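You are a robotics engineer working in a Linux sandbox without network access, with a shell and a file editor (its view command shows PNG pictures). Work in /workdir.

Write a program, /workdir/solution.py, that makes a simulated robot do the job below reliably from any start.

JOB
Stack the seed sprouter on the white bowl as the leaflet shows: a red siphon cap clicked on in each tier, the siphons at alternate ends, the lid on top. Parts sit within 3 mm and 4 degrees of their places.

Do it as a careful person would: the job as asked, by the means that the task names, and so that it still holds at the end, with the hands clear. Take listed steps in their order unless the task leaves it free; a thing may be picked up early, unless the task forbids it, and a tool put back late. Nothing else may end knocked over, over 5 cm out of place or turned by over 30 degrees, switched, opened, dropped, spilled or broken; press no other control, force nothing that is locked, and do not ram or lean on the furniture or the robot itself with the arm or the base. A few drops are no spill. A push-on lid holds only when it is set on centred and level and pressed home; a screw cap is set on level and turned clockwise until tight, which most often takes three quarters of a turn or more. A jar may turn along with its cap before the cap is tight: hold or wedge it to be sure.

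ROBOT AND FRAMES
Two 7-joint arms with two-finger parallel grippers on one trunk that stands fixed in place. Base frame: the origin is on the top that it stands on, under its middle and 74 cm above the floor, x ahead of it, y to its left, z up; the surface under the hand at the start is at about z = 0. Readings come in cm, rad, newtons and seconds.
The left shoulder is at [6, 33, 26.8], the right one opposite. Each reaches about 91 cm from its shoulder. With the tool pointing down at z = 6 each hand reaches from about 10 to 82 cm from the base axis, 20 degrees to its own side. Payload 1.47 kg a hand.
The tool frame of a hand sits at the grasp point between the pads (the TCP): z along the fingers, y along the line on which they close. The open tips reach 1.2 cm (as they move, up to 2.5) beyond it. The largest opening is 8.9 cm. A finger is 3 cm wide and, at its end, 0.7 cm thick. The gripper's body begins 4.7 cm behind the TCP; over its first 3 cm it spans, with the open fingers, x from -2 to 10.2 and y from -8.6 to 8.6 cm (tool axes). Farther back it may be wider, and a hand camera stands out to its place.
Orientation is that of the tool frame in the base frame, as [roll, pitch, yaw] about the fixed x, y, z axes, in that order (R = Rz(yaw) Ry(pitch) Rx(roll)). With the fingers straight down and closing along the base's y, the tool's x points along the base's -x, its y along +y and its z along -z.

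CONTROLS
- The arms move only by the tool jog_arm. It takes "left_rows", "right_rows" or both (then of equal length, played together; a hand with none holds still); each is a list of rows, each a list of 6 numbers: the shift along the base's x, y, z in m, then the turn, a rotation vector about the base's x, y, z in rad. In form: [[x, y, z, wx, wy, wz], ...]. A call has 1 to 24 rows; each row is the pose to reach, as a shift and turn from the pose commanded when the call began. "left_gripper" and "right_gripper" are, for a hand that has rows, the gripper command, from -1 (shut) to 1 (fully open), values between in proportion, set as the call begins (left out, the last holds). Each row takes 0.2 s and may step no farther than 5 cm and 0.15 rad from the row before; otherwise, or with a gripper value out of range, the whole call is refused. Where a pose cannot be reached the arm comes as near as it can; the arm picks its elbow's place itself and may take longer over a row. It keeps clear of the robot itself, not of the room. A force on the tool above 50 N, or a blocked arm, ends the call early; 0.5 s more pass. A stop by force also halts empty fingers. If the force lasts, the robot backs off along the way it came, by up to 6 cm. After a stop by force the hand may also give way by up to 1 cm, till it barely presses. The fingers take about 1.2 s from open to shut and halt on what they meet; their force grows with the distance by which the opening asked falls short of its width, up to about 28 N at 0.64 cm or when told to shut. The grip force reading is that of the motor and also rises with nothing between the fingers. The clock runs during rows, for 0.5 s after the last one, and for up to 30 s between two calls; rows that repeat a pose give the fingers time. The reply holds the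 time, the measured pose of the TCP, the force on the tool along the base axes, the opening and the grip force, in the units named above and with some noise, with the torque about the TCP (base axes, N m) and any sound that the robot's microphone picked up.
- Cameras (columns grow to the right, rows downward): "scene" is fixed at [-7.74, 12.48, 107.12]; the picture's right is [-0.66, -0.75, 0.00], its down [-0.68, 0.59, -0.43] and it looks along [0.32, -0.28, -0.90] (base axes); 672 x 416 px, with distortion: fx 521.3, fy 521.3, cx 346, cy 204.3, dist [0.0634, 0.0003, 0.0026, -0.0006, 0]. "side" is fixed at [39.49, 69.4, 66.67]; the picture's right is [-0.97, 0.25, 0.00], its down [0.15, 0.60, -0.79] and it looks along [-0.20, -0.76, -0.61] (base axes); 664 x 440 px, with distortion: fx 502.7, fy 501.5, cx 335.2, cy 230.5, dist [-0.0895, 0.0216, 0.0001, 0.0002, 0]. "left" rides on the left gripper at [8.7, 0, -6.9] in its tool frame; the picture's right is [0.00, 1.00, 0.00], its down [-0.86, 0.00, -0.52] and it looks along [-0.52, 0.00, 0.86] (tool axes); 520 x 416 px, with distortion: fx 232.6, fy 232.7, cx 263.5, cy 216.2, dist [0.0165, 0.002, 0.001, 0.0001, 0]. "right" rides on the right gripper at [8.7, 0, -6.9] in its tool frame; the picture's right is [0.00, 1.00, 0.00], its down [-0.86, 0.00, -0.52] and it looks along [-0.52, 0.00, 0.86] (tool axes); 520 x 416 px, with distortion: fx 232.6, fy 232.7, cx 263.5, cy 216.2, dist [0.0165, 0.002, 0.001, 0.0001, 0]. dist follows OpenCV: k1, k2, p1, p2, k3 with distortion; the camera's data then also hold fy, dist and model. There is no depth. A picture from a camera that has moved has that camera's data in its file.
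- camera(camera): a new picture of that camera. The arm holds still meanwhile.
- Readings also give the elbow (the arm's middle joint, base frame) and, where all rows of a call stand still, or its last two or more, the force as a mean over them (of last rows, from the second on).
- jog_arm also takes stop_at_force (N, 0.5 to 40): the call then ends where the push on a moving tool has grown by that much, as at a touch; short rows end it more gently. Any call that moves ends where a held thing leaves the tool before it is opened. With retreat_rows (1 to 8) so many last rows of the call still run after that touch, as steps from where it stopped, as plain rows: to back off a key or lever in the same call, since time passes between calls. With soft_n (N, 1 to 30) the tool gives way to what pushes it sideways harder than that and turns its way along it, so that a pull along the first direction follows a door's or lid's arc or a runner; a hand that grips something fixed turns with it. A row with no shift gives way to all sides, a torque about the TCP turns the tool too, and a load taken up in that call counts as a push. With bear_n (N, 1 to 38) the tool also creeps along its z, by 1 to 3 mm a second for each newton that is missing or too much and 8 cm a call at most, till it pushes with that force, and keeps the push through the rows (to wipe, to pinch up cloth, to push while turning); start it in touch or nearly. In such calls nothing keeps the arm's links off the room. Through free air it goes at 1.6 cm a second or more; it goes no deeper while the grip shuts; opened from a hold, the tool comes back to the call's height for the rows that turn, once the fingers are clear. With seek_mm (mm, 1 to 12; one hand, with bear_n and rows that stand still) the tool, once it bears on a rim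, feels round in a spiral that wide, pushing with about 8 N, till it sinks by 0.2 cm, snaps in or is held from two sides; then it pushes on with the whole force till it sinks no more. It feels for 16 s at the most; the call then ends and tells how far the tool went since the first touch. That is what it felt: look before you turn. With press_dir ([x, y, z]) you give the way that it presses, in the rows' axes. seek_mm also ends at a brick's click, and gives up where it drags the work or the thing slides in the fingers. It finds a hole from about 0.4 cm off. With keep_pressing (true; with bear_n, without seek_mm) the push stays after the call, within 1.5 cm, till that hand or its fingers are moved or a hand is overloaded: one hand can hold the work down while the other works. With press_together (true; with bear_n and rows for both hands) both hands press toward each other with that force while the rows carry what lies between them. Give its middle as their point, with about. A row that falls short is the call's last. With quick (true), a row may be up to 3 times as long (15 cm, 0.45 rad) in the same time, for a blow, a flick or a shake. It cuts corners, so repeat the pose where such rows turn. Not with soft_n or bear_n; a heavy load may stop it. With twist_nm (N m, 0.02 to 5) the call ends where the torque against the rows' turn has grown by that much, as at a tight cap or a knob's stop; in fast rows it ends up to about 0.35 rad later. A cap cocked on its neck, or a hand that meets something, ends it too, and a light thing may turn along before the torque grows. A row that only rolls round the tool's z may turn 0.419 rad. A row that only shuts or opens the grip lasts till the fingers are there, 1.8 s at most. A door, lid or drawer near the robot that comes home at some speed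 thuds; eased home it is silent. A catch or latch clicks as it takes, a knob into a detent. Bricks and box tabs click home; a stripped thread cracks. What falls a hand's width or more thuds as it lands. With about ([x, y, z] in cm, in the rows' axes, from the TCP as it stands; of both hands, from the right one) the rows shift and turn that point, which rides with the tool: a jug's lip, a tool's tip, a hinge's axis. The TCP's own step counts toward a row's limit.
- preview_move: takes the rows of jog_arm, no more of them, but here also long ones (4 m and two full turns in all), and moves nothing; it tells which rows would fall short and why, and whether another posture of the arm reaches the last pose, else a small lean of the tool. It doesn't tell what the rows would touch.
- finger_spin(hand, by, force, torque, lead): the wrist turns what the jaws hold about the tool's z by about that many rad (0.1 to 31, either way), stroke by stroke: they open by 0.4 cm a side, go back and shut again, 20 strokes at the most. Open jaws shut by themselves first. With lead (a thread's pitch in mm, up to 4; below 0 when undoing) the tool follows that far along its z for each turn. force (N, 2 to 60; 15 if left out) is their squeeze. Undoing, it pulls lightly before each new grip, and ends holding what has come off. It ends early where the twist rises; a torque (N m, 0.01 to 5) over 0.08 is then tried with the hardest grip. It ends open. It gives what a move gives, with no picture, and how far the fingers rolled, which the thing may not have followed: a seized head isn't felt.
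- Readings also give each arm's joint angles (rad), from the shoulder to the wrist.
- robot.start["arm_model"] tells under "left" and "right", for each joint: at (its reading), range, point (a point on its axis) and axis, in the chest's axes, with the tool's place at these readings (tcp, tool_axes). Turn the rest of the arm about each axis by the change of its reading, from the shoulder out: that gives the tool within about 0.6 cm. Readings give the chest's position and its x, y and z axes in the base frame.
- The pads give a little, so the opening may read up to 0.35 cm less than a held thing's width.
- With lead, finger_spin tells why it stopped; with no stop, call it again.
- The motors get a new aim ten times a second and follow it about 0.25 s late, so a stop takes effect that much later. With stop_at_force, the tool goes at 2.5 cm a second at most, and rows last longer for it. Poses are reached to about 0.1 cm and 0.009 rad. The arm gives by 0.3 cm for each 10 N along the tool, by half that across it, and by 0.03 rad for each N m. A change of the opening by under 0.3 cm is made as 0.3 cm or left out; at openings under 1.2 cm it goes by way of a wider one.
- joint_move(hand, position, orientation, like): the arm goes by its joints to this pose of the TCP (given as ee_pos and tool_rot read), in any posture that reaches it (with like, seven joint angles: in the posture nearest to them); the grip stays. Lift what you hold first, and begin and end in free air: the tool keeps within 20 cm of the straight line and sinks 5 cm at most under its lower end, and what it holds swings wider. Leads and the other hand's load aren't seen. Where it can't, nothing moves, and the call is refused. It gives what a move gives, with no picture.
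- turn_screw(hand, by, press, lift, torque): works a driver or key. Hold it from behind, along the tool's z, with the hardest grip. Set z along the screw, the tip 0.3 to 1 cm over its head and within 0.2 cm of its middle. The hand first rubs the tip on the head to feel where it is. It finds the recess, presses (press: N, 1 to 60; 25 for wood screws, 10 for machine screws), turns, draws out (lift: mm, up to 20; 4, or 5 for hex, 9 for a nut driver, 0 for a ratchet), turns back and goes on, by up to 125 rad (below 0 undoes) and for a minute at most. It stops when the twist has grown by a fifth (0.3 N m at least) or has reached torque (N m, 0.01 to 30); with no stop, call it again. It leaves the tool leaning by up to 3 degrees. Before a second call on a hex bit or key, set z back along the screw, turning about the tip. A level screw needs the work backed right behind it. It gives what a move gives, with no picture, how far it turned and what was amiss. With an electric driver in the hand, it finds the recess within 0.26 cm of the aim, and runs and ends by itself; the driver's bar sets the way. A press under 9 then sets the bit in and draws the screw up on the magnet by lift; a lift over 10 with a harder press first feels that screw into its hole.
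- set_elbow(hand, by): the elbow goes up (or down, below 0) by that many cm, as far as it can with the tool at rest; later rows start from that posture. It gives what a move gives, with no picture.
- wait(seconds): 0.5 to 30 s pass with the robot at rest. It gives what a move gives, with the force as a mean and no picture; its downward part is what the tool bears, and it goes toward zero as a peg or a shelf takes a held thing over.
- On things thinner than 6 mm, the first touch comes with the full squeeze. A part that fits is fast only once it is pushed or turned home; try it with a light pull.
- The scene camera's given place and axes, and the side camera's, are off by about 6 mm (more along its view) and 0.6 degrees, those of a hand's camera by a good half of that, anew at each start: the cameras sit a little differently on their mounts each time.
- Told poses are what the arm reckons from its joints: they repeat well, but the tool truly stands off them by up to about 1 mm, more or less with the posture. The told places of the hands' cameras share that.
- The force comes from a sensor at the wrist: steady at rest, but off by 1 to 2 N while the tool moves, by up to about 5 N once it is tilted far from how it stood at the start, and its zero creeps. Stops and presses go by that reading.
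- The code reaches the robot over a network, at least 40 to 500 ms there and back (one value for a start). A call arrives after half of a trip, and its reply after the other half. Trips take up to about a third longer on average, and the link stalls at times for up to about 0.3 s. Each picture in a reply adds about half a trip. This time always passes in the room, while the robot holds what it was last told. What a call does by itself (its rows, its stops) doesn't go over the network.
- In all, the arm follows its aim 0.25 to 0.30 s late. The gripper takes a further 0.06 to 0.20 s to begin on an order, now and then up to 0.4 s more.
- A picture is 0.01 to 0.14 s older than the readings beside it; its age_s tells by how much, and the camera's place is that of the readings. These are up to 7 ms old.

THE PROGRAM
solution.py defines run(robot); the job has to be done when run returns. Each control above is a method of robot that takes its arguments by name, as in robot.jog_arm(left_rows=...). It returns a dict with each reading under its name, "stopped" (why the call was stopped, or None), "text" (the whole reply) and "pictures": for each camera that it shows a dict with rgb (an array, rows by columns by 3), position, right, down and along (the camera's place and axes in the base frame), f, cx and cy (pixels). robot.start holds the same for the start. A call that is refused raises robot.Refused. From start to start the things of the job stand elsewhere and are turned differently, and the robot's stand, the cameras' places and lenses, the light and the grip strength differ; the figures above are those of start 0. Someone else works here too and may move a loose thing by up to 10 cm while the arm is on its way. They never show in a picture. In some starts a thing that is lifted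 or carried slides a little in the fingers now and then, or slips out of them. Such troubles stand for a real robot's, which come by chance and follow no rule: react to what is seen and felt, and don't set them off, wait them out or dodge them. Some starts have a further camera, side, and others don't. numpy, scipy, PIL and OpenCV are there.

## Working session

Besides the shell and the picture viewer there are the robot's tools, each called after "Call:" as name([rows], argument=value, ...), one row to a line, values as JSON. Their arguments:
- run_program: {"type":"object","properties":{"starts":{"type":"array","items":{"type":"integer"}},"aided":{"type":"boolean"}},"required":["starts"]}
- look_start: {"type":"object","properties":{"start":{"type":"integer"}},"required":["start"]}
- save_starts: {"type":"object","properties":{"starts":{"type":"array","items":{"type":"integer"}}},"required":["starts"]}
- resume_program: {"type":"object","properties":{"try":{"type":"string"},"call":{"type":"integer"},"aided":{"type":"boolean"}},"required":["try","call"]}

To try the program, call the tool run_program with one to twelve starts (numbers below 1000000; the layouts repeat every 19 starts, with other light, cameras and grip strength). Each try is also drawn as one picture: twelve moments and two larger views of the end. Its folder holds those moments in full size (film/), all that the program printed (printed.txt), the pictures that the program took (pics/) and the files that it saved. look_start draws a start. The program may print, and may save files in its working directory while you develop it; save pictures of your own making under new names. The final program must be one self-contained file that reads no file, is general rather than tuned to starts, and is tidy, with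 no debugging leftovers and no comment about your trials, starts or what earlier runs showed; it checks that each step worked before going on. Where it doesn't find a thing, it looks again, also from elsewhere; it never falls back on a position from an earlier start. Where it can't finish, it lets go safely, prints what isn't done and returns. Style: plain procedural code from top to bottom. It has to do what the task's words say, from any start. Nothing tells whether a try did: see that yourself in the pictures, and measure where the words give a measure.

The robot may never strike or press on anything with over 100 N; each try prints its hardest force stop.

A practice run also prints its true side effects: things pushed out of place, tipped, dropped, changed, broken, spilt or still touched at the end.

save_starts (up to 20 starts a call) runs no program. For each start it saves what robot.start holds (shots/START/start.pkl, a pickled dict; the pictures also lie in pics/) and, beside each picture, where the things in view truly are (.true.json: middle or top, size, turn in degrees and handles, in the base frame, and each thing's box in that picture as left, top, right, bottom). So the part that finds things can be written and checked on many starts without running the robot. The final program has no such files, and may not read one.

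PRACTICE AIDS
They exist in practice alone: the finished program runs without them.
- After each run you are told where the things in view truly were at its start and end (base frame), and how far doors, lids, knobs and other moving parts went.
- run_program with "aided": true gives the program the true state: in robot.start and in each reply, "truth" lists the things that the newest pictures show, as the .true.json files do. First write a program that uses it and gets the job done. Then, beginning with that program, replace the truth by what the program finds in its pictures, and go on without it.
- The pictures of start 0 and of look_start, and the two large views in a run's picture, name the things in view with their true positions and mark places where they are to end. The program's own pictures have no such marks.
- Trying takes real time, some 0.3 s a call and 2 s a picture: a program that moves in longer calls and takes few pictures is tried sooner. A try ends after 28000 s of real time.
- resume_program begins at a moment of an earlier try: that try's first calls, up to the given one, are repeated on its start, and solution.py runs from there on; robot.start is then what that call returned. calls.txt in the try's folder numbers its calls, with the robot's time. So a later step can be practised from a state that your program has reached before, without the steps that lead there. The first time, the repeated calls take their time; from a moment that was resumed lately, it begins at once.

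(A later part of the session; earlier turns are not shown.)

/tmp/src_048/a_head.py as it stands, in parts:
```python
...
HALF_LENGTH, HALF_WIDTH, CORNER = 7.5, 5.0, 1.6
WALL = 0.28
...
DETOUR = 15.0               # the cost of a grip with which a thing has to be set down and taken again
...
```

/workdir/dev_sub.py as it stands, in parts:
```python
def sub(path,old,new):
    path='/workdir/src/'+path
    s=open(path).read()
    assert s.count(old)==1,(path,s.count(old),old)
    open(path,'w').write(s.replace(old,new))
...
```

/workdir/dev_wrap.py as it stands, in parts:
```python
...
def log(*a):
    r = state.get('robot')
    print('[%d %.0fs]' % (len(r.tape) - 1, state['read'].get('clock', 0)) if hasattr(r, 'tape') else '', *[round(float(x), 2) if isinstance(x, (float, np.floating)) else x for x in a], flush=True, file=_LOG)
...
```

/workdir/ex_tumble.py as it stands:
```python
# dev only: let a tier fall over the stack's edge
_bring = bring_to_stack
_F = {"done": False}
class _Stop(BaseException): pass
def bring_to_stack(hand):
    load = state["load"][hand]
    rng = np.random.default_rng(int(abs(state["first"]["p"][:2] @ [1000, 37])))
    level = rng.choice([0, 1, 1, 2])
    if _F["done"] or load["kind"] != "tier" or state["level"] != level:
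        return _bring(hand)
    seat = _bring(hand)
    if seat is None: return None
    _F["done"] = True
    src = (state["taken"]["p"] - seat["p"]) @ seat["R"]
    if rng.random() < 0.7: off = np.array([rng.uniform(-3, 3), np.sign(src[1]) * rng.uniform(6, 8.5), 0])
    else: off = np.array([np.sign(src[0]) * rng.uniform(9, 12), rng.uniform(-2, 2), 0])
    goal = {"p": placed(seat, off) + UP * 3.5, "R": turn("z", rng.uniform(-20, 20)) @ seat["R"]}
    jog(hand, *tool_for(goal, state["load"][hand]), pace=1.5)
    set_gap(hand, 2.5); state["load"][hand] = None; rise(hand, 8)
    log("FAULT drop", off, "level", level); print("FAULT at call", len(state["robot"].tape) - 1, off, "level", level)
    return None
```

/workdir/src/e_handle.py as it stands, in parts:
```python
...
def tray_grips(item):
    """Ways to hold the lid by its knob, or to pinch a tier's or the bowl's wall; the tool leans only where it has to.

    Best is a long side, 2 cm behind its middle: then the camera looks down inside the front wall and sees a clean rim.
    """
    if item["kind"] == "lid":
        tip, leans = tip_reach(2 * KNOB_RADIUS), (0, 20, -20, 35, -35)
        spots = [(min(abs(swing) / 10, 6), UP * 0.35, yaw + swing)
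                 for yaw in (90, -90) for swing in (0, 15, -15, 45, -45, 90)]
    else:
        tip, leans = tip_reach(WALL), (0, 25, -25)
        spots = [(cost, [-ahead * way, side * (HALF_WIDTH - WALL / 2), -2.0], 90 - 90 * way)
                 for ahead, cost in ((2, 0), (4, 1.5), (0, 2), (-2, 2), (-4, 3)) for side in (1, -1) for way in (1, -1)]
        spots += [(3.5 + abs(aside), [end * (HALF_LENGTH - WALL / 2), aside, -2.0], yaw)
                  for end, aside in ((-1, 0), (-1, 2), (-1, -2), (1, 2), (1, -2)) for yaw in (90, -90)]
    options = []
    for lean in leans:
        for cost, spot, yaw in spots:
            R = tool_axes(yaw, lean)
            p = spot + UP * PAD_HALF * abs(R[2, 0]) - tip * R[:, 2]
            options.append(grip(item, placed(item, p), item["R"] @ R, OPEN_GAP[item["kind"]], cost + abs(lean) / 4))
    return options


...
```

```bash
cd /workdir && for s in 2; do echo == $s; grep "STEP\|grip\|shut\|in hand\|nest\| stack \[\|STOP\|HEARD" runs/052_start$s/log.txt | grep -v "cap in" | sed 's/array//g' | cut -c1-190 | head -70; done
```

```text
== 2
[0 0s] STEP get_ready 0 level 0
[54 78s] STEP stack_tier 0 level 0
[59 89s]   grip ('right', 5.7758660352161755, ([-2.  ,  7.36,  0.45]), ([ 0.2 ,  0.02, -0.  ,  2.39, -0.  ,  0.74,  1.77]))
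[66 102s]    shut 0.32 [0.1 0.2 0.3] [-1.98  7.36  0.49]
[72 109s]    stack [40.37 -4.89  4.82] 72.07 shift [-0.02 -0.1   0.03] found 0.91 0.02 tilt 0.04 ERR [-0.03  0.01  0.02] yaw 0 tilt 0
[78 117s]    in hand [-1.99  7.36  0.47] shift [-0.01 -0.   -0.02] turn [ 0.27 -0.16 -0.14] found 1.0 0.19 ERR [0.01 0.02 0.07] yaw 0 tilt 0
[82 124s]   nest 0.02 [-0.01, 0.04, -0.01]
[91 135s] STEP fit_siphon 0 level 1
[111 169s]    shut 1.68 [0.  0.2 0.4] [0.18 0.   2.65]
[142 215s]    shut 1.68 [0.  0.1 0.7] [ 0.05 -0.    2.32]
[148 222s]    stack [40.41 -4.96  8.2 ] 72.16 shift [ 0.03  0.01 -0.02] found 1.0 0.02 tilt 0.01 ERR [ 0.01  0.04 -0.  ] yaw 0 tilt 0
[163 244s]    stack [40.46 -4.84  8.18] 72.02 shift [ 0.05  0.12 -0.02] found 1.0 0.02 tilt 0.02 ERR [ 0.06 -0.04 -0.02] yaw 0 tilt 0
[173 257s]    HEARD ['heard: snap'] snap
[179 267s]    stack [40.46 -4.8   8.18] 71.91 shift [0.01 0.04 0.  ] found 1.0 0.02 tilt 0.0 ERR [ 0.06  0.   -0.02] yaw -0 tilt 0
[179 267s] STEP stack_tier 0 level 1
[184 275s]   grip ('left', 6.091582181414914, ([-2.  ,  7.36,  0.45]), ([ 0.51,  0.06, -0.  ,  2.34, -0.  ,  0.75, -1.05]))
[194 292s]    shut 0.32 [-0.1  0.1  0.7] [-2.01  7.36  0.48]
[200 300s]    stack [40.48 -4.72  8.15] 72.01 shift [ 0.02  0.08 -0.03] found 1.0 0.02 tilt 0.01 ERR [ 0.08  0.08 -0.05] yaw 0 tilt 0
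[206 308s]    in hand [-2.07  7.37  0.49] shift [-0.06  0.01  0.01] turn [ 0.17  1.37 -0.06] found 0.31 0.27 ERR [0.06 0.01 0.03] yaw -0 tilt 0
[217 331s]    stack [40.46 -4.79  8.2 ] 71.96 shift [-0.02 -0.07  0.05] found 1.0 0.03 tilt 0.01 ERR [0.06 0.01 0.  ] yaw -0 tilt 0
[224 339s] STEP stack_tier 1 level 1
[228 345s]   grip ('left', 6.11096389326822, ([-2.  , -7.36,  0.45]), ([ 0.43,  0.01, -0.  ,  2.4 , -0.  ,  0.74,  2.01]))
[238 363s]    shut 0.32 [0.2 0.1 0.6] [-2.02 -7.36  0.48]
[244 371s]    stack [40.43 -4.73  8.17] 71.98 shift [-0.03  0.05 -0.03] found 1.0 0.02 tilt 0.02 ERR [ 0.03  0.07 -0.03] yaw -0 tilt 0
[250 379s]    in hand [-2.   -7.37  0.4 ] shift [ 0.01 -0.01 -0.08] turn [-0.36  0.62  0.13] found 0.38 0.22 ERR [0.05 0.02 0.1 ] yaw 0 tilt 0
[262 404s]    stack [40.43 -4.79  8.18] 72.03 shift [-0.   -0.06  0.01] found 1.0 0.03 tilt 0.01 ERR [ 0.03  0.01 -0.02] yaw 0 tilt 0
[269 413s] STEP stack_tier 2 level 1
[273 420s]   grip ('left', 6.1945410543243105, ([-2.  ,  7.36,  0.45]), ([ 0.01, -0.29,  0.  ,  2.71, -0.  ,  0.73, -0.76]))
[283 437s]    shut 0.32 [0.4 0.  0.1] [-1.95  7.36  0.39]
[288 444s]    stack [40.49 -4.75  8.14] 72.04 shift [ 0.06  0.05 -0.04] found 0.85 0.02 tilt 0.02 ERR [ 0.09  0.05 -0.06] yaw 0 tilt 0
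[294 453s]    in hand [-2.03  7.37  0.36] shift [-0.07  0.01 -0.03] turn [-0.41  2.37 -0.  ] found 0.29 0.25 ERR [0.02 0.05 0.01] yaw -0 tilt 0
[305 476s]    stack [40.46 -4.8   8.2 ] 72.0 shift [-0.03 -0.05  0.06] found 1.0 0.03 tilt 0.01 ERR [ 0.06 -0.   -0.  ] yaw -0 tilt 0
[312 485s] STEP stack_tier 3 level 1
[316 491s]   grip ('left', 6.107163517216721, ([-2.  , -7.36,  0.45]), ([ 0.43,  0.01, -0.  ,  2.4 , -0.  ,  0.74,  2.  ]))
[323 506s]    shut 0.32 [-0.2  0.2  0.7] [-1.99 -7.36  0.47]
[329 514s]    stack [40.45 -4.75  8.17] 72.06 shift [-0.01  0.05 -0.03] found 0.92 0.02 tilt 0.02 ERR [ 0.05  0.05 -0.03] yaw 0 tilt 0
[335 522s]    in hand [-1.99 -7.37  0.4 ] shift [-0.   -0.01 -0.07] turn [-0.41  0.37  0.13] found 0.43 0.2 ERR [-0.01  0.01 -0.  ] yaw 1 tilt 0
[346 545s]    stack [40.42 -4.8   8.2 ] 72.0 shift [-0.03 -0.05  0.03] found 1.0 0.03 tilt 0.01 ERR [ 0.02 -0.    0.  ] yaw 0 tilt 0
[381 599s] STEP stack_tier 4 level 1
[385 606s]   grip ('right', 5.778499502177708, ([-2.  ,  7.36,  0.45]), ([ 0.19,  0.01, -0.  ,  2.39, -0.  ,  0.74,  1.77]))
[392 620s]    shut 0.32 [-0.4  0.   0.3] [-2.02  7.36  0.42]
[398 627s]    stack [40.44 -4.83  8.18] 72.01 shift [ 0.03 -0.03 -0.03] found 0.88 0.02 tilt 0.01 ERR [ 0.04 -0.03 -0.02] yaw 0 tilt 0
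[404 635s]    in hand [-0.29  7.37  2.15] shift [1.73 0.01 1.73] turn [-0.07  3.11  0.07] found 0.38 0.35 ERR [ 1.68 -0.58 -1.65] yaw -0 tilt 0
[416 658s]    stack [40.45 -4.76  8.19] 72.0 shift [0.01 0.08 0.01] found 1.0 0.03 tilt 0.01 ERR [ 0.05  0.04 -0.01] yaw 0 tilt 0
[424 669s] STEP stack_tier 5 level 1
[428 676s]   grip ('right', 5.779201333488754, ([-2.  ,  7.36,  0.45]), ([ 0.2 ,  0.02, -0.  ,  2.39, -0.  ,  0.74,  1.76]))
[435 690s]    shut 0.36 [-0.4  0.2  0. ] [-2.06  7.36  0.46]
[441 697s]    stack [40.45 -4.82  8.21] 72.02 shift [-0.   -0.07  0.02] found 0.89 0.02 tilt 0.08 ERR [ 0.05 -0.02  0.01] yaw 0 tilt 0
[444 702s]    in hand [-0.37  7.36  2.21] shift [1.69 0.   1.75] turn [ 0.08  2.11 -0.06] found 0.4 0.35 ERR [ 1.61 -0.57 -1.68] yaw -0 tilt 0
[456 726s]    stack [40.48 -4.73  8.2 ] 71.96 shift [ 0.03  0.1  -0.01] found 1.0 0.03 tilt 0.01 ERR [ 0.08  0.07 -0.  ] yaw -0 tilt 0
[463 735s] STEP stack_tier 6 level 1
[467 740s]   grip ('left', 6.108053421122103, ([-2.  , -7.36,  0.45]), ([ 0.43,  0.01, -0.  ,  2.4 , -0.  ,  0.74,  1.99]))
[474 756s]    shut 0.32 [ 0.  -0.1  0.7] [-1.96 -7.36  0.41]
[480 766s]    stack [40.43 -4.73  8.16] 72.0 shift [-0.04 -0.   -0.04] found 0.95 0.02 tilt 0.05 ERR [ 0.03  0.07 -0.04] yaw -0 tilt 0
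[486 773s]    in hand [-2.   -7.36  0.36] shift [-0.04 -0.   -0.06] turn [-0.33  0.19  0.02] found 0.42 0.21 ERR [0.01 0.03 0.  ] yaw -0 tilt 0
[497 796s]    stack [40.43 -4.8   8.19] 72.04 shift [-0.   -0.08  0.03] found 1.0 0.03 tilt 0.01 ERR [ 0.03 -0.   -0.01] yaw 0 tilt 0
[504 805s] STEP stack_tier 7 level 1
[508 810s]   grip ('left', 6.10462474052211, ([-2.  , -7.36,  0.45]), ([ 0.43,  0.01, -0.  ,  2.4 , -0.  ,  0.74,  1.98]))
[515 826s]    shut 0.32 [0.  0.  0.8] [-2.02 -7.36  0.5 ]
[521 834s]    stack [40.45 -4.73  8.18] 72.03 shift [ 0.02  0.07 -0.01] found 0.94 0.02 tilt 0.03 ERR [ 0.05  0.07 -0.02] yaw 0 tilt 0
[527 842s]    in hand [-2.03 -7.37  0.38] shift [-0.   -0.01 -0.12] turn [-0.43  0.68  0.19] found 0.41 0.2 ERR [0.02 0.03 0.  ] yaw 0 tilt 0
[538 865s]    stack [40.46 -4.82  8.22] 72.04 shift [ 0.01 -0.08  0.04] found 1.0 0.03 tilt 0.01 ERR [ 0.07 -0.02  0.02] yaw 0 tilt 0
```

```bash
cd /workdir && for s in 1 5 7; do echo == $s; grep "STEP stack\|  grip\|  in hand\|nest\|STOP" runs/052_start$s/log.txt | grep -v "cap in" | sed 's/array//g' | cut -c1-150 | head -30; done
```

```text
== 1
[57 84s] STEP stack_tier 0 level 0
[62 96s]   grip ('right', 6.264673751714369, ([2.  , 7.36, 0.45]), ([ 0.55,  0.03, -0.  ,  2.37, -0.  ,  0.74,  2.12]))
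[82 134s]    in hand [2.03 7.41 0.29] shift [ 0.01  0.05 -0.17] turn [-0.01  1.71  0.12] found 0.97 0.31 ERR [-0.    0.02  0.12] yaw 0 tilt 0
[104 171s] STEP stack_tier 1 level 0
[108 178s]   grip ('right', 5.822408156504964, ([2.  , 7.36, 0.45]), ([ 0.7 , -0.47,  0.  ,  2.85, -0.  ,  0.76, -0.86]))
[128 209s]    in hand [1.94 7.38 0.38] shift [-0.03  0.02 -0.07] turn [0.19 0.69 0.05] found 0.97 0.18 ERR [-0.02 -0.08  0.02] yaw 0 tilt 0
[132 216s]   nest 0.08 [0.09, 0.04, 0.02]
[267 418s] STEP stack_tier 0 level 1
[270 422s]   grip ('left', 6.044674600808697, ([2.  , 7.36, 0.45]), ([ 0.22, -0.15, -0.  ,  2.57, -0.01,  0.72, -1.4 ]))
[289 454s]    in hand [1.92 7.39 0.51] shift [-0.07  0.03  0.04] turn [-0.28 -0.39  0.16] found 0.98 0.14 ERR [-0.06  0.   -0.1 ] yaw -0 tilt 0
[291 459s]   nest -0.04 [-0.09, 0.06, 0.0]
[357 550s] STEP stack_tier 0 level 2
[360 555s]   grip ('left', 6.38718808211778, ([-2.  , -7.36,  0.45]), ([-0.14, -0.14,  0.  ,  2.56,  0.  ,  0.72,  1.38]))
[381 591s]    in hand [-2.02 -7.37  0.4 ] shift [ 0.02 -0.01 -0.  ] turn [-0.1   0.98  0.07] found 0.38 0.22 ERR [ 0.05 -0.   -0.09] yaw 0 tilt 0
[408 632s] STEP stack_tier 1 level 2
[412 639s]   grip ('right', 5.831096181218817, ([2.  , 7.36, 0.45]), ([ 0.7 , -0.47,  0.  ,  2.85, -0.  ,  0.76, -0.86]))
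[442 683s] STEP stack_tier 2 level 2
[449 693s]   grip ('right', 5.955911482136283, ([-2.  ,  7.36,  0.45]), ([ 0.98, -0.52,  0.  ,  2.88, -0.  ,  0.78, -0.57]))
[475 732s]    in hand [-0.23  7.36  2.41] shift [1.85 0.   1.93] turn [ 0.01 12.76 -0.03] found 0.3 0.35 ERR [-1.91  1.11 -1.92] yaw -0 tilt 0
[500 771s] STEP stack_tier 3 level 2
[507 780s]   grip ('right', 5.952940467977629, ([-2.  ,  7.36,  0.45]), ([ 0.98, -0.52,  0.  ,  2.88, -0.  ,  0.78, -0.59]))
[533 819s]    in hand [-0.05  7.35  2.46] shift [ 1.89 -0.01  1.94] turn [ 0.11 12.49 -0.06] found 0.29 0.36 ERR [-1.95  1.22 -1.93] yaw 0 tilt 0
[580 891s] STEP stack_tier 4 level 2
[587 901s]   grip ('right', 5.954191253467472, ([-2.  ,  7.36,  0.45]), ([ 0.98, -0.52, -0.  ,  2.88,  0.  ,  0.78, -0.6 ]))
[610 936s]    in hand [-0.09  7.35  2.51] shift [ 1.95 -0.01  1.98] turn [ 0.15 12.63 -0.07] found 0.3 0.37 ERR [-1.93  1.15 -1.99] yaw -1 tilt 0
[635 975s] STEP stack_tier 5 level 2
[642 985s]   grip ('right', 5.950112795852468, ([-2.  ,  7.36,  0.45]), ([ 0.99, -0.52,  0.  ,  2.88, -0.  ,  0.77, -0.61]))
[665 1021s]    in hand [-0.11  7.35  2.46] shift [ 1.94 -0.01  1.99] turn [ 0.1  12.58 -0.03] found 0.29 0.37 ERR [-1.87  1.13 -2.04] yaw -1 tilt 0
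[690 1059s] STEP stack_tier 6 level 2
[701 1073s]   grip ('right', 6.016546802597682, ([ 2.  , -7.36,  0.45]), ([ 0.99, -0.51,  0.  ,  2.88, -0.  ,  0.78,  2.53]))
== 5
[58 74s] STEP stack_tier 0 level 0
[66 86s]   grip ('right', 5.807496979482395, ([-2.  , -7.36,  0.45]), ([ 0.49,  0.16, -0.  ,  2.21, -0.  ,  0.77, -1.08]))
[87 116s]    in hand [-2.02 -7.36  0.45] shift [-0.04  0.   -0.06] turn [-0.15  0.63  0.22] found 0.98 0.18 ERR [0.02 0.02 0.03] yaw 0 tilt 1
[92 122s]   nest 0.09 [-0.03, -0.06, 0.01]
[159 208s] STEP stack_tier 0 level 1
[168 221s]   grip ('left', 5.763543233529478, ([ 2.  , -7.36,  0.45]), ([ 0.31, -0.16,  0.  ,  2.59,  0.  ,  0.72,  1.7 ]))
[190 249s]    in hand [ 1.95 -7.39  0.57] shift [-0.11 -0.03  0.15] turn [-0.06 -1.04 -0.18] found 0.96 0.16 ERR [-0.04 -0.06 -0.12] yaw 0 tilt 0
[195 256s]   nest -0.09 [-0.01, 0.02, 0.0]
[297 392s] STEP stack_tier 0 level 2
[306 404s]   grip ('left', 6.292292236325866, ([-2.  , -7.36,  0.45]), ([-0.19, -0.33, -0.  ,  2.74,  0.  ,  0.73, -1.93]))
[328 440s]    in hand [-1.95 -7.37  0.39] shift [ 0.08 -0.01 -0.09] turn [-0.19  0.37  0.06] found 0.43 0.2 ERR [ 0.07 -0.06  0.09] yaw 1 tilt 0
[355 478s] STEP stack_tier 1 level 2
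[359 484s]   grip ('left', 5.760632521359191, ([-2.  , -7.36,  0.45]), ([ 0.2 , -0.17,  0.  ,  2.59,  0.  ,  0.72,  1.58]))
[381 513s]    in hand [-1.93 -7.37  0.4 ] shift [ 0.01 -0.01 -0.05] turn [-0.07  0.45  0.04] found 0.45 0.2 ERR [-0.02 -0.01  0.06] yaw 0 tilt 0
[408 552s] STEP stack_tier 2 level 2
[412 558s]   grip ('left', 5.764350364346376, ([-2.  , -7.36,  0.45]), ([ 0.2 , -0.17,  0.  ,  2.59,  0.01,  0.72,  1.57]))
[429 583s]    in hand [-1.96 -7.36  0.43] shift [ 0.01 -0.   -0.04] turn [-0.07  0.64  0.03] found 0.44 0.2 ERR [-0.03 -0.08  0.07] yaw 1 tilt 0
[456 622s] STEP stack_tier 3 level 2
[460 628s]   grip ('left', 5.76467912445291, ([-2.  , -7.36,  0.45]), ([ 0.2 , -0.17,  0.  ,  2.59,  0.01,  0.72,  1.57]))
[479 655s]    in hand [-1.96 -7.37  0.4 ] shift [ 0.01 -0.01 -0.05] turn [-0.15  0.6   0.05] found 0.44 0.2 ERR [ 0.06 -0.    0.07] yaw 1 tilt 0
[527 719s] STEP stack_tier 4 level 2
[531 726s]   grip ('left', 5.763918252607661, ([-2.  , -7.36,  0.45]), ([ 0.21, -0.17,  0.  ,  2.59,  0.01,  0.72,  1.56]))
[553 756s]    in hand [-1.93 -7.36  0.46] shift [ 0.03 -0.   -0.02] turn [-0.06  0.13  0.03] found 0.42 0.2 ERR [0.02 0.   0.08] yaw 0 tilt 0
[580 795s] STEP stack_tier 5 level 2
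[584 801s]   grip ('left', 5.764597749993242, ([ 2.  , -7.36,  0.45]), ([ 0.31, -0.16,  0.  ,  2.58,  0.  ,  0.72,  1.67]))
[603 827s]    in hand [ 1.88 -7.37  0.56] shift [-0.04 -0.01  0.12] turn [-0.18 -0.86 -0.01] found 0.91 0.15 ERR [ 0.   -0.01 -0.07] yaw -0 tilt 0
[608 834s]   nest -0.04 [0.01, -0.02, -0.01]
[726 988s]   grip ('right', 0.618767448056959, ([0.  , 0.  , 2.85]), ([ 0.07, -0.15, -0.  ,  2.59, -0.01,  0.69,  0.44]))
[747 1016s]    in hand [-0.05 -0.05  2.93] shift [-0.02 -0.05  0.04] turn [ 0.06 -0.76 -0.13] found 0.94 0.03 ERR [-0.04  0.01 -0.14] yaw 0 tilt 1
[749 1021s]   nest -0.08 [0.0, -0.11, 0.0]
== 7
[53 80s] STEP stack_tier 0 level 0
[58 90s]   grip ('right', 6.261565876618956, ([-2.  , -7.36,  0.45]), ([ 0.3 ,  0.05, -0.  ,  2.35, -0.  ,  0.74, -1.3 ]))
[77 125s]    in hand [-2.04 -7.36  0.4 ] shift [-0.06  0.   -0.04] turn [-0.    0.85  0.18] found 0.89 0.16 ERR [-0.11 -0.05  0.04] yaw -0 tilt 0
[81 132s]   nest 0.07 [0.01, 0.06, 0.0]
[184 286s] STEP stack_tier 0 level 1
[189 296s]   grip ('left', 5.708938716837758, ([-2.  , -7.36,  0.45]), ([ 0.77, -0.16,  0.  ,  2.58,  0.01,  0.72, -0.38]))
[208 327s]    in hand [-2.   -7.36  0.49] shift [-0.   -0.    0.05] turn [-0.03  0.49  0.  ] found 0.27 0.2 ERR [-0.1  -0.04 -0.05] yaw -0 tilt 0
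[227 363s] STEP stack_tier 1 level 1
[231 370s]   grip ('right', 5.834459604568428, ([-2.  ,  7.36,  0.45]), ([ 0.21,  0.02, -0.  ,  2.38, -0.  ,  0.74,  1.75]))
[251 402s]    in hand [-2.01  7.37  0.55] shift [ 0.02  0.01 -0.05] turn [ 0.05  1.23 -0.06] found 0.42 0.22 ERR [ 0.06 -0.05  0.06] yaw -0 tilt 0
[270 437s] STEP stack_tier 2 level 1
[274 445s]   grip ('left', 6.2314380180895546, ([2.  , 7.36, 0.45]), ([-0.13, -0.33, -0.  ,  2.74,  0.  ,  0.73, -1.13]))
[294 479s]    in hand [1.88 7.36 0.52] shift [-0.08  0.    0.06] turn [-0.12 -0.68  0.03] found 1.0 0.18 ERR [-0.14 -0.05 -0.08] yaw -0 tilt 0
[299 486s]   nest -0.07 [0.08, 0.06, -0.01]
[364 579s] STEP stack_tier 0 level 2
[368 584s]   grip ('left', 5.899744549252978, ([-2.  , -7.36,  0.45]), ([ 0.39, -0.01,  0.  ,  2.42,  0.  ,  0.73,  2.39]))
[390 618s]    in hand [ 0.   -7.43  2.05] shift [ 2.   -0.07  1.65] turn [ 0.55 10.6  -0.14] found 0.36 0.22 ERR [ 2.28  0.18 -1.71] yaw 1 tilt 1
[409 652s] STEP stack_tier 1 level 2
[413 659s]   grip ('right', 5.838738758590785, ([ 2.  , -7.36,  0.45]), ([ 0.44, -0.43,  0.  ,  2.82, -0.  ,  0.75,  1.98]))
[435 693s]    in hand [ 1.95 -7.37  0.41] shift [-0.01 -0.01 -0.01] turn [ 0.01 -0.6  -0.01] found 0.93 0.25 ERR [ 0.01  0.04 -0.05] yaw -0 tilt 1
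[454 728s] STEP stack_tier 2 level 2
[458 735s]   grip ('right', 5.839608241040122, ([ 2.  , -7.36,  0.45]), ([ 0.44, -0.43,  0.  ,  2.82, -0.  ,  0.75,  1.98]))
[480 769s]    in hand [ 1.86 -7.36  0.54] shift [-0.09 -0.    0.1 ] turn [ 0.02 -1.18 -0.03] found 0.91 0.18 ERR [-0.15 -0.01 -0.17] yaw 0 tilt 0
[485 777s]   nest -0.1 [-0.03, 0.1, -0.02]
[591 941s]   grip ('right', 0.5562765002226141, ([-0.  , -0.  ,  2.85]), ([-0.38, -0.13,  0.02,  2.55,  0.12,  0.76, -1.37]))
[611 972s]    in hand [-0.05  0.01  2.9 ] shift [-0.07  0.01 -0.  ] turn [0.03 0.7  0.09] found 0.96 0.04 ERR [0.02 0.04 0.  ] yaw 180 tilt 1
[615 980s]   nest -0.0 [0.05, 0.15, -0.01]
```

```bash
cd /workdir && python - <<'E'
import glob,re,collections
S=collections.defaultdict(list)
for f in sorted(glob.glob('runs/0[2-5][0-9]_*/log.txt')):
    if f.startswith('runs/052'): continue
    cur=None
    for l in open(f):
        m=re.search(r"  grip \('(\w+)', ([\d.]+), array\(\[(.*?)\]\)",l)
        if m:
            p=[round(float(x)) for x in m[3].split(',')]
            cur=(p[0],abs(p[1]),p[2],float(m[2])>=15)
        m=re.search(r"   in hand .* found ([\d.]+) ([\d.]+)",l)
        if m and cur:
            S[cur].append((float(m[1]),float(m[2]),f[5:19])); cur=None
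for k,v in sorted(S.items()):
    bad=[x for x in v if not(x[0]>0.6 and x[1]<0.25)]
    print(k,len(v),'bad',len(bad),bad[:6])
E
```

```text
(-2, 5, 0, False) 1 bad 0 []
(-2, 5, 2, False) 1 bad 1 [(0.59, 0.11, '051_start10/lo')]
(-1, 7, 1, False) 1 bad 1 [(0.46, 0.37, '024_start68/lo')]
(0, 0, 3, False) 234 bad 0 []
(1, 5, 0, False) 1 bad 0 []
(2, 5, 0, False) 744 bad 4 [(0.56, 0.21, '027_start127/l'), (0.51, 0.41, '033_start169/l'), (0.59, 0.1, '039_start238/l'), (0.46, 0.13, '043_start5013/')]
(4, 5, 0, False) 1 bad 0 []
(4, 5, 3, False) 1 bad 0 []
```

```bash
cd /workdir && grep -h "bowl grip" runs/04[5-9]*/log.txt | cut -c1-200; grep -n "DETOUR" src/*.py | cut -c1-170; cat ex_first.py | head -20
```

```text
[61 107s]   bowl grip ('right', 0.21191460142434698, array([ 2.  , -4.86,  0.45]), array([ 1.16, -0.02,  0.08,  2.4 ,  0.  ,  0.76, -0.58]))
src/a_head.py:76:DETOUR = 15.0               # the cost of a grip with which a thing has to be set down and taken again
src/e_handle.py:258:        option["cost"] += busy_penalty(hand) + min([DETOUR] + seating)
src/e_handle.py:274:            if tilt_of(item["R"]) < 2 and item["p"][2] < BOARD + DEPTH[item["kind"]] + 0.5 and plan["cost"] < DETOUR:
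src/f_caps.py:96:    costs = np.full(len(spots), DETOUR)
_get_ready = get_ready
def get_ready(attempt):
    if state["first"] is None: state["first"] = thing("bowl", [23.6, 5.3, 4.8], turn("z", 103))
    return _get_ready(attempt)
```

```bash
cd /workdir && python - <<'E'
from dev_sub import sub
sub('e_handle.py','''        spots += [(3.5 + abs(aside), [end * (HALF_LENGTH - WALL / 2), aside, -2.0], yaw)
''','''        spots += [(DETOUR, [end * (HALF_LENGTH - WALL / 2), aside, -2.0], yaw)
''')
sub('e_handle.py','''then the camera looks down inside the front wall and sees a clean rim.
    """''','''then the camera looks down inside the front wall and sees a clean rim.
    Held by an end wall, a tier is hard to measure, so that mostly serves to get it out of a tight place.
    """''')
E
sed -n 228,252p src/e_handle.py; python build.py dev ex_tumble.py
```

```text
    """Ways to hold the lid by its knob, or to pinch a tier's or the bowl's wall; the tool leans only where it has to.

    Best is a long side, 2 cm behind its middle: then the camera looks down inside the front wall and sees a clean rim.
    Held by an end wall, a tier is hard to measure, so that mostly serves to get it out of a tight place.
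    """
    if item["kind"] == "lid":
        tip, leans = tip_reach(2 * KNOB_RADIUS), (0, 20, -20, 35, -35)
        spots = [(min(abs(swing) / 10, 6), UP * 0.35, yaw + swing)
                 for yaw in (90, -90) for swing in (0, 15, -15, 45, -45, 90)]
    else:
        tip, leans = tip_reach(WALL), (0, 25, -25)
        spots = [(cost, [-ahead * way, side * (HALF_WIDTH - WALL / 2), -2.0], 90 - 90 * way)
                 for ahead, cost in ((2, 0), (4, 1.5), (0, 2), (-2, 2), (-4, 3)) for side in (1, -1) for way in (1, -1)]
        spots += [(DETOUR, [end * (HALF_LENGTH - WALL / 2), aside, -2.0], yaw)
                  for end, aside in ((-1, 0), (-1, 2), (-1, -2), (1, 2), (1, -2)) for yaw in (90, -90)]
    options = []
    for lean in leans:
        for cost, spot, yaw in spots:
            R = tool_axes(yaw, lean)
            p = spot + UP * PAD_HALF * abs(R[2, 0]) - tip * R[:, 2]
            options.append(grip(item, placed(item, p), item["R"] @ R, OPEN_GAP[item["kind"]], cost + abs(lean) / 4))
    return options


def tray_plan(item, hand):
dev 2169 lines
```

Call:
run_program(starts=[11,13,14,15,16,17,18,25,27,29], aided=true)

```text
start 11: the program ran to its end; ended at 1000 s after 742 calls; force stops 0; side effects: none; picture: runs/053_start11/film.png
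truly, at the start (base frame, cm): drip bowl middle [25.6, 9.7, 2.4], turned -99.0 degrees; sprouting tier middle [27.2, 26.9, 2.9], turned -5.0 degrees; sprouting tier middle [27.7, 44.7, 2.9], turned -77.0 degrees; sprouting tier middle [31.1, -7.7, 2.9], turned -1.0 degrees; sprouter lid middle [32.0, -24.8, 2.4], turned 12.0 degrees; siphon cap middle [21.0, -6.4, 1.8], turned 60.0 degrees; siphon cap middle [18.8, -14.1, 2.0], turned -91.0 degrees; siphon cap middle [10.9, -21.4, 0.9], turned -134.0 degrees; sprouter leaflet middle [49.7, 21.4, 13.3], turned -90.0 degrees; siphon board middle [28.0, -14.3, 0.5], turned -91.0 degrees; tray board middle [27.8, 33.5, 0.5], turned -95.0 degrees
truly, at the end (base frame, cm): drip bowl middle [25.6, 9.7, 2.4], turned -98.0 degrees; sprouting tier middle [25.7, 9.7, 13.0], turned -99.0 degrees; sprouting tier middle [25.7, 9.7, 9.6], turned 82.0 degrees; sprouting tier middle [25.7, 9.6, 6.2], turned -98.0 degrees; sprouter lid middle [25.6, 9.7, 15.9], turned 81.0 degrees; siphon cap middle [25.0, 4.9, 6.1], turned -60.0 degrees; siphon cap middle [26.4, 14.5, 9.5], turned 3.0 degrees; siphon cap middle [24.9, 5.0, 12.9], turned -42.0 degrees; sprouter leaflet middle [49.7, 21.4, 13.3], turned -90.0 degrees; tray board middle [27.8, 33.5, 0.5], turned -95.0 degrees; siphon board middle [28.0, -14.3, 0.5], turned -91.0 degrees
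FAULT at call 296 [-1.49  8.36  0.  ] level 1
The sprouter is stacked.
cpu 24.5

start 13: the program ran to its end; ended at 999 s after 700 calls; force stops 0; side effects: none; picture: runs/053_start13/film.png
truly, at the start (base frame, cm): drip bowl middle [35.5, 3.7, 2.4], turned 23.0 degrees; sprouting tier middle [39.8, 21.6, 2.9], turned 11.0 degrees; sprouting tier middle [36.2, 37.7, 2.9], turned 125.0 degrees; sprouting tier middle [41.8, -13.5, 2.9], turned -170.0 degrees; sprouter lid middle [42.1, -28.8, 2.4], turned -86.0 degrees; siphon cap middle [27.7, -13.4, 2.0], turned -90.0 degrees; siphon cap middle [30.7, -21.8, 1.8], turned -136.0 degrees; siphon cap middle [20.8, -25.8, 0.9], turned 70.0 degrees; sprouter leaflet middle [62.4, 0.5, 13.3], turned -87.0 degrees; tray board middle [38.5, 28.1, 0.5], turned -79.0 degrees; siphon board middle [36.9, -19.4, 0.5], turned -90.0 degrees
truly, at the end (base frame, cm): drip bowl middle [35.6, 3.7, 2.4], turned 23.0 degrees; sprouting tier middle [35.6, 3.5, 9.6], turned -157.0 degrees; sprouting tier middle [32.4, 11.1, 5.4], turned 21.0 degrees; sprouting tier middle [35.6, 3.6, 6.2], turned 23.0 degrees; sprouter lid middle [42.1, -28.8, 2.4], turned -86.0 degrees; siphon cap middle [40.0, 5.5, 6.1], turned -27.0 degrees; siphon cap middle [31.2, 1.6, 9.5], turned -156.0 degrees; siphon cap middle [20.8, -25.8, 0.9], turned 70.0 degrees; tray board middle [38.5, 28.1, 0.5], turned -79.0 degrees; siphon board middle [36.9, -19.4, 0.5], turned -90.0 degrees
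FAULT at call 350 [0.01 7.12 0.  ] level 2
Not done: tier 3, the cap of tier 3, the lid.
cpu 34.0

start 14: the program ran to its end; ended at 921 s after 631 calls; force stops 0; side effects: none; picture: runs/053_start14/film.png
truly, at the start (base frame, cm): drip bowl middle [27.2, -4.8, 2.4], turned 41.0 degrees; sprouting tier middle [33.1, 12.8, 2.9], turned -3.0 degrees; sprouting tier middle [31.9, 30.9, 2.9], turned 8.0 degrees; sprouting tier middle [36.6, -23.0, 2.9], turned 94.0 degrees; sprouter lid middle [39.6, -42.8, 2.3], turned 134.0 degrees; siphon cap middle [25.2, -24.3, 1.8], turned -7.0 degrees; siphon cap middle [22.7, -29.4, 2.0], turned -90.0 degrees; siphon cap middle [24.2, -37.5, 1.8], turned 52.0 degrees; sprouter leaflet middle [56.0, -4.6, 13.3], turned -90.0 degrees; tray board middle [33.5, 19.3, 0.5], turned -93.0 degrees; siphon board middle [31.9, -29.4, 0.5], turned -90.0 degrees
truly, at the end (base frame, cm): drip bowl middle [25.2, -5.8, 2.4], turned 38.0 degrees; sprouting tier middle [34.5, -18.9, 2.9], turned -141.0 degrees; sprouting tier middle [36.4, -22.1, 6.6], turned -87.0 degrees; sprouting tier middle [24.0, -4.3, 6.6], turned 37.0 degrees; sprouter lid middle [39.6, -42.8, 2.3], turned 134.0 degrees; siphon cap middle [27.8, -1.3, 6.5], turned -50.0 degrees; siphon cap middle [22.7, -29.4, 2.0], turned -90.0 degrees; siphon cap middle [24.3, -37.4, 1.7], turned 18.0 degrees; siphon board middle [31.9, -29.4, 0.5], turned -90.0 degrees; tray board middle [33.5, 19.4, 0.5], turned -93.0 degrees; sprouter leaflet middle [56.0, -4.6, 13.3], turned -90.0 degrees
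FAULT at call 224 [-11.41   1.81   0.  ] level 1
Not done: tier 2, the cap of tier 2, tier 3, the cap of tier 3, the lid.
cpu 32.3

start 15: the program ran to its end; ended at 1107 s after 723 calls; force stops 0; side effects: none; picture: runs/053_start15/film.png
truly, at the start (base frame, cm): drip bowl middle [29.4, 4.6, 2.4], turned -94.0 degrees; sprouting tier middle [27.5, 20.8, 2.9], turned -177.0 degrees; sprouting tier middle [27.9, 41.4, 2.9], turned 46.0 degrees; sprouting tier middle [34.1, -13.6, 2.9], turned -7.0 degrees; sprouter lid middle [34.5, -29.4, 2.4], turned -30.0 degrees; siphon cap middle [23.0, -7.8, 1.8], turned -33.0 degrees; siphon cap middle [22.9, -15.8, 1.8], turned -128.0 degrees; siphon cap middle [17.1, -21.2, 0.9], turned -83.0 degrees; sprouter leaflet middle [57.8, 3.6, 13.3], turned -89.0 degrees; tray board middle [29.9, 31.1, 0.5], turned -88.0 degrees; siphon board middle [30.4, -19.8, 0.5], turned -97.0 degrees
truly, at the end (base frame, cm): drip bowl middle [29.4, 4.6, 2.4], turned -94.0 degrees; sprouting tier middle [29.6, 4.7, 9.6], turned 86.0 degrees; sprouting tier middle [21.7, 3.6, 5.2], turned -94.0 degrees; sprouting tier middle [29.5, 4.6, 6.2], turned -94.0 degrees; sprouter lid middle [34.5, -29.4, 2.4], turned -30.0 degrees; siphon cap middle [29.1, -0.1, 6.1], turned 93.0 degrees; siphon cap middle [29.9, 9.5, 9.5], turned 87.0 degrees; siphon cap middle [17.1, -21.2, 0.9], turned -83.0 degrees; tray board middle [29.9, 31.1, 0.5], turned -88.0 degrees; siphon board middle [30.4, -19.8, 0.5], turned -97.0 degrees
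FAULT at call 437 [ 2.12 -6.02  0.  ] level 2
Not done: tier 3, the cap of tier 3, the lid.
cpu 36.1

start 16: the program ran to its end; ended at 1030 s after 794 calls; force stops 0; side effects: none; picture: runs/053_start16/film.png
truly, at the start (base frame, cm): drip bowl middle [35.8, -2.3, 2.4], turned -109.0 degrees; sprouting tier middle [39.3, 16.0, 2.9], turned -1.0 degrees; sprouting tier middle [41.8, 34.0, 2.9], turned 63.0 degrees; sprouting tier middle [41.0, -20.0, 2.9], turned -2.0 degrees; sprouter lid middle [42.7, -37.4, 2.4], turned -151.0 degrees; siphon cap middle [29.0, -14.1, 1.8], turned -174.0 degrees; siphon cap middle [28.6, -26.2, 2.0], turned -92.0 degrees; siphon cap middle [28.5, -30.2, 1.8], turned -5.0 degrees; sprouter leaflet middle [61.9, -0.8, 13.3], turned -90.0 degrees; siphon board middle [37.8, -26.5, 0.5], turned -92.0 degrees; tray board middle [39.4, 22.6, 0.5], turned -91.0 degrees
truly, at the end (base frame, cm): drip bowl middle [35.8, -2.3, 2.4], turned -109.0 degrees; sprouting tier middle [27.9, 1.3, 5.1], turned 71.0 degrees; sprouting tier middle [35.8, -2.2, 9.6], turned 71.0 degrees; sprouting tier middle [35.8, -2.2, 6.2], turned -109.0 degrees; sprouter lid middle [42.7, -37.4, 2.4], turned -151.0 degrees; siphon cap middle [34.2, -6.8, 6.1], turned -14.0 degrees; siphon cap middle [37.4, 2.3, 9.5], turned -126.0 degrees; siphon cap middle [28.5, -30.4, 1.7], turned -96.0 degrees; siphon board middle [37.8, -26.5, 0.5], turned -92.0 degrees; tray board middle [39.4, 22.6, 0.5], turned -91.0 degrees
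FAULT at call 325 [-1.04  6.27  0.  ] level 1
Not done: tier 3, the cap of tier 3, the lid.
cpu 45.4

start 17: the program ran to its end; ended at 1035 s after 650 calls; force stops 0; side effects: none; picture: runs/053_start17/film.png
truly, at the start (base frame, cm): drip bowl middle [34.1, 2.1, 2.4], turned -145.0 degrees; sprouting tier middle [32.4, 21.4, 2.9], turned 160.0 degrees; sprouting tier middle [38.2, 36.2, 2.9], turned -11.0 degrees; sprouting tier middle [35.2, -16.6, 2.9], turned 0.0 degrees; sprouter lid middle [35.7, -32.5, 2.4], turned 146.0 degrees; siphon cap middle [23.2, -11.9, 1.8], turned 41.0 degrees; siphon cap middle [23.0, -23.3, 2.0], turned -90.0 degrees; siphon cap middle [15.0, -27.2, 0.9], turned -174.0 degrees; sprouter leaflet middle [57.5, 4.8, 13.3], turned -90.0 degrees; tray board middle [32.5, 25.8, 0.5], turned -97.0 degrees; siphon board middle [32.2, -23.3, 0.5], turned -90.0 degrees
truly, at the end (base frame, cm): drip bowl middle [34.1, 2.1, 2.4], turned -145.0 degrees; sprouting tier middle [34.2, 1.9, 9.6], turned 35.0 degrees; sprouting tier middle [24.5, 5.8, 5.1], turned -137.0 degrees; sprouting tier middle [34.2, 2.0, 6.2], turned -145.0 degrees; sprouter lid middle [35.7, -32.5, 2.4], turned 146.0 degrees; siphon cap middle [30.2, -0.8, 6.1], turned 28.0 degrees; siphon cap middle [38.1, 4.7, 9.5], turned -142.0 degrees; siphon cap middle [15.0, -27.2, 0.9], turned -174.0 degrees; tray board middle [32.5, 25.8, 0.5], turned -97.0 degrees; siphon board middle [32.2, -23.3, 0.5], turned -90.0 degrees
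FAULT at call 318 [ 1.23 -7.72  0.  ] level 2
Not done: tier 3, the cap of tier 3, the lid.
cpu 30.6

start 18: the program ran to its end; ended at 1066 s after 715 calls; force stops 0; side effects: none; picture: runs/053_start18/film.png
truly, at the start (base frame, cm): drip bowl middle [24.8, 7.6, 2.4], turned 94.0 degrees; sprouting tier middle [27.0, 24.6, 2.9], turned -11.0 degrees; sprouting tier middle [29.5, 37.5, 2.9], turned -11.0 degrees; sprouting tier middle [29.9, -12.8, 2.9], turned 0.0 degrees; sprouter lid middle [29.9, -26.0, 2.4], turned 0.0 degrees; siphon cap middle [17.9, -10.3, 1.8], turned -173.0 degrees; siphon cap middle [17.7, -19.4, 2.0], turned -90.0 degrees; siphon cap middle [11.4, -21.1, 0.9], turned -89.0 degrees; sprouter leaflet middle [52.6, 9.9, 13.3], turned -90.0 degrees; siphon board middle [26.9, -19.4, 0.5], turned -90.0 degrees; tray board middle [28.3, 31.0, 0.5], turned -101.0 degrees
truly, at the end (base frame, cm): drip bowl middle [24.8, 7.6, 2.4], turned 94.0 degrees; sprouting tier middle [24.9, 7.6, 9.6], turned -86.0 degrees; sprouting tier middle [25.0, 7.6, 13.0], turned 94.0 degrees; sprouting tier middle [24.9, 7.5, 6.2], turned 94.0 degrees; sprouter lid middle [25.0, 7.6, 15.9], turned 94.0 degrees; siphon cap middle [24.5, 12.3, 6.1], turned -40.0 degrees; siphon cap middle [25.2, 2.8, 9.5], turned -154.0 degrees; siphon cap middle [24.7, 12.4, 12.9], turned -39.0 degrees; tray board middle [28.3, 31.0, 0.5], turned -101.0 degrees; siphon board middle [26.9, -19.4, 0.5], turned -90.0 degrees; sprouter leaflet middle [52.6, 9.9, 13.3], turned -90.0 degrees
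FAULT at call 339 [1.1  8.41 0.  ] level 1
The sprouter is stacked.
cpu 27.6

start 25: the program ran to its end; ended at 832 s after 604 calls; force stops 0; side effects: none; picture: runs/053_start25/film.png
truly, at the start (base frame, cm): drip bowl middle [33.3, -3.4, 2.4], turned -72.0 degrees; sprouting tier middle [31.9, 18.6, 2.9], turned 10.0 degrees; sprouting tier middle [33.2, 30.3, 2.9], turned 10.0 degrees; sprouting tier middle [39.0, -22.3, 2.9], turned 6.0 degrees; sprouter lid middle [38.7, -41.9, 2.3], turned -16.0 degrees; siphon cap middle [29.0, -23.3, 1.8], turned 41.0 degrees; siphon cap middle [28.0, -28.9, 1.8], turned 22.0 degrees; siphon cap middle [19.5, -39.4, 0.9], turned -34.0 degrees; sprouter leaflet middle [62.2, -0.7, 13.3], turned -93.0 degrees; tray board middle [34.4, 23.8, 0.5], turned -80.0 degrees; siphon board middle [36.6, -29.2, 0.5], turned -84.0 degrees
truly, at the end (base frame, cm): drip bowl middle [33.3, -3.4, 2.4], turned -72.0 degrees; sprouting tier middle [33.3, -3.3, 9.6], turned 108.0 degrees; sprouting tier middle [33.4, -3.3, 13.0], turned -72.0 degrees; sprouting tier middle [33.3, -3.3, 6.2], turned -72.0 degrees; sprouter lid middle [33.3, -3.3, 15.9], turned 107.0 degrees; siphon cap middle [34.8, -7.9, 6.1], turned -15.0 degrees; siphon cap middle [31.9, 1.3, 9.5], turned -61.0 degrees; siphon cap middle [34.8, -7.9, 12.9], turned 87.0 degrees; siphon board middle [36.7, -29.2, 0.5], turned -84.0 degrees; tray board middle [34.4, 23.8, 0.5], turned -80.0 degrees
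FAULT at call 346 [-10.13   0.86   0.  ] level 2
The sprouter is stacked.
cpu 20.8

start 27: the program ran to its end; ended at 1430 s after 791 calls; force stops 0; side effects: none; picture: runs/053_start27/film.png
truly, at the start (base frame, cm): drip bowl middle [26.4, 11.2, 2.4], turned -37.0 degrees; sprouting tier middle [26.9, 28.0, 2.9], turned 0.0 degrees; sprouting tier middle [30.4, 46.3, 2.9], turned -162.0 degrees; sprouting tier middle [30.0, -7.1, 2.9], turned 0.0 degrees; sprouter lid middle [29.6, -23.4, 2.4], turned -55.0 degrees; siphon cap middle [19.3, -1.8, 1.8], turned 57.0 degrees; siphon cap middle [17.8, -13.7, 2.0], turned -90.0 degrees; siphon cap middle [10.7, -23.7, 0.9], turned 44.0 degrees; tray board middle [26.9, 34.6, 0.5], turned -90.0 degrees; sprouter leaflet middle [51.0, 11.7, 13.3], turned -92.0 degrees; siphon board middle [27.0, -13.7, 0.5], turned -90.0 degrees
truly, at the end (base frame, cm): drip bowl middle [26.5, 11.1, 2.4], turned -37.0 degrees; sprouting tier middle [26.6, 11.1, 6.2], turned -37.0 degrees; sprouting tier middle [26.5, 11.2, 13.0], turned -37.0 degrees; sprouting tier middle [26.5, 11.2, 9.6], turned 143.0 degrees; sprouter lid middle [26.5, 11.2, 15.9], turned -37.0 degrees; siphon cap middle [30.4, 8.2, 6.1], turned -157.0 degrees; siphon cap middle [22.7, 14.1, 9.5], turned -127.0 degrees; tray board middle [26.9, 34.6, 0.5], turned -90.0 degrees; sprouter leaflet middle [51.0, 11.7, 13.3], turned -92.0 degrees; siphon board middle [26.8, -14.7, 0.5], turned -88.0 degrees
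FAULT at call 112 [-2.83 -6.8   0.  ] level 0
The sprouter is stacked.
cpu 27.3

start 29: the program ran to its end; ended at 1217 s after 869 calls; force stops 0; side effects: none; picture: runs/053_start29/film.png
truly, at the start (base frame, cm): drip bowl middle [23.8, 5.0, 2.4], turned 103.0 degrees; sprouting tier middle [28.6, 21.7, 2.9], turned 4.0 degrees; sprouting tier middle [27.6, 34.8, 2.9], turned 4.0 degrees; sprouting tier middle [30.0, -12.6, 2.9], turned -2.0 degrees; sprouter lid middle [32.1, -32.4, 2.3], turned 163.0 degrees; siphon cap middle [17.7, -12.8, 2.0], turned -92.0 degrees; siphon cap middle [18.1, -20.7, 1.8], turned -111.0 degrees; siphon cap middle [10.4, -23.3, 0.9], turned -70.0 degrees; sprouter leaflet middle [51.4, 7.0, 13.3], turned -87.0 degrees; siphon board middle [26.7, -19.1, 0.5], turned -92.0 degrees; tray board middle [28.1, 28.3, 0.5], turned -86.0 degrees
truly, at the end (base frame, cm): drip bowl middle [23.8, 5.0, 2.4], turned 103.0 degrees; sprouting tier middle [23.7, 5.1, 13.0], turned 103.0 degrees; sprouting tier middle [23.8, 5.2, 9.6], turned -77.0 degrees; sprouting tier middle [23.8, 5.1, 6.2], turned 103.0 degrees; sprouter lid middle [23.8, 5.1, 15.9], turned -77.0 degrees; siphon cap middle [22.7, 9.7, 6.1], turned -44.0 degrees; siphon cap middle [24.8, 0.5, 9.5], turned 167.0 degrees; siphon cap middle [22.7, 9.8, 12.9], turned -3.0 degrees; tray board middle [28.1, 28.3, 0.5], turned -86.0 degrees; siphon board middle [26.7, -19.1, 0.5], turned -92.0 degrees; sprouter leaflet middle [51.4, 7.0, 13.3], turned -87.0 degrees
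FAULT at call 267 [-9.15 -1.7   0.  ] level 1
The sprouter is stacked.
cpu 30.3
```

```bash
cd /workdir && cat dev_slips.py; timeout 500 python dev_slips.py 2>&1 | tail -60 | cut -c1-200
```

```text
import sys,pickle,glob
import numpy as np
np.set_printoptions(precision=1,suppress=True,linewidth=200)
for pat in sys.argv[1:]:
  for d in sorted(glob.glob(f'/workdir/runs/{pat}*')):
    try: tape=pickle.load(open(d+'/tape.pkl','rb'))
    except Exception: continue
    shut={}
    for n,(name,kw,r) in enumerate(tape):
        if isinstance(r,str): continue
        for h in('left','right'):
            if kw.get(h+'_gripper')==-1: shut[h]=(n,r['clock'],np.array(r[h+'_ee_pos']),r[h+'_finger_gap'])
        s=r.get('stopped') or ''
        if 'left the tool' in s:
            h='left' if 'left hand' in s else 'right'
            k=shut[h]
            print(d[-12:],n,name,'gap',k[3],'dt %.1f'%(r['clock']-k[1]),'from',k[2],'at',np.array(r[h+'_ee_pos']))
```

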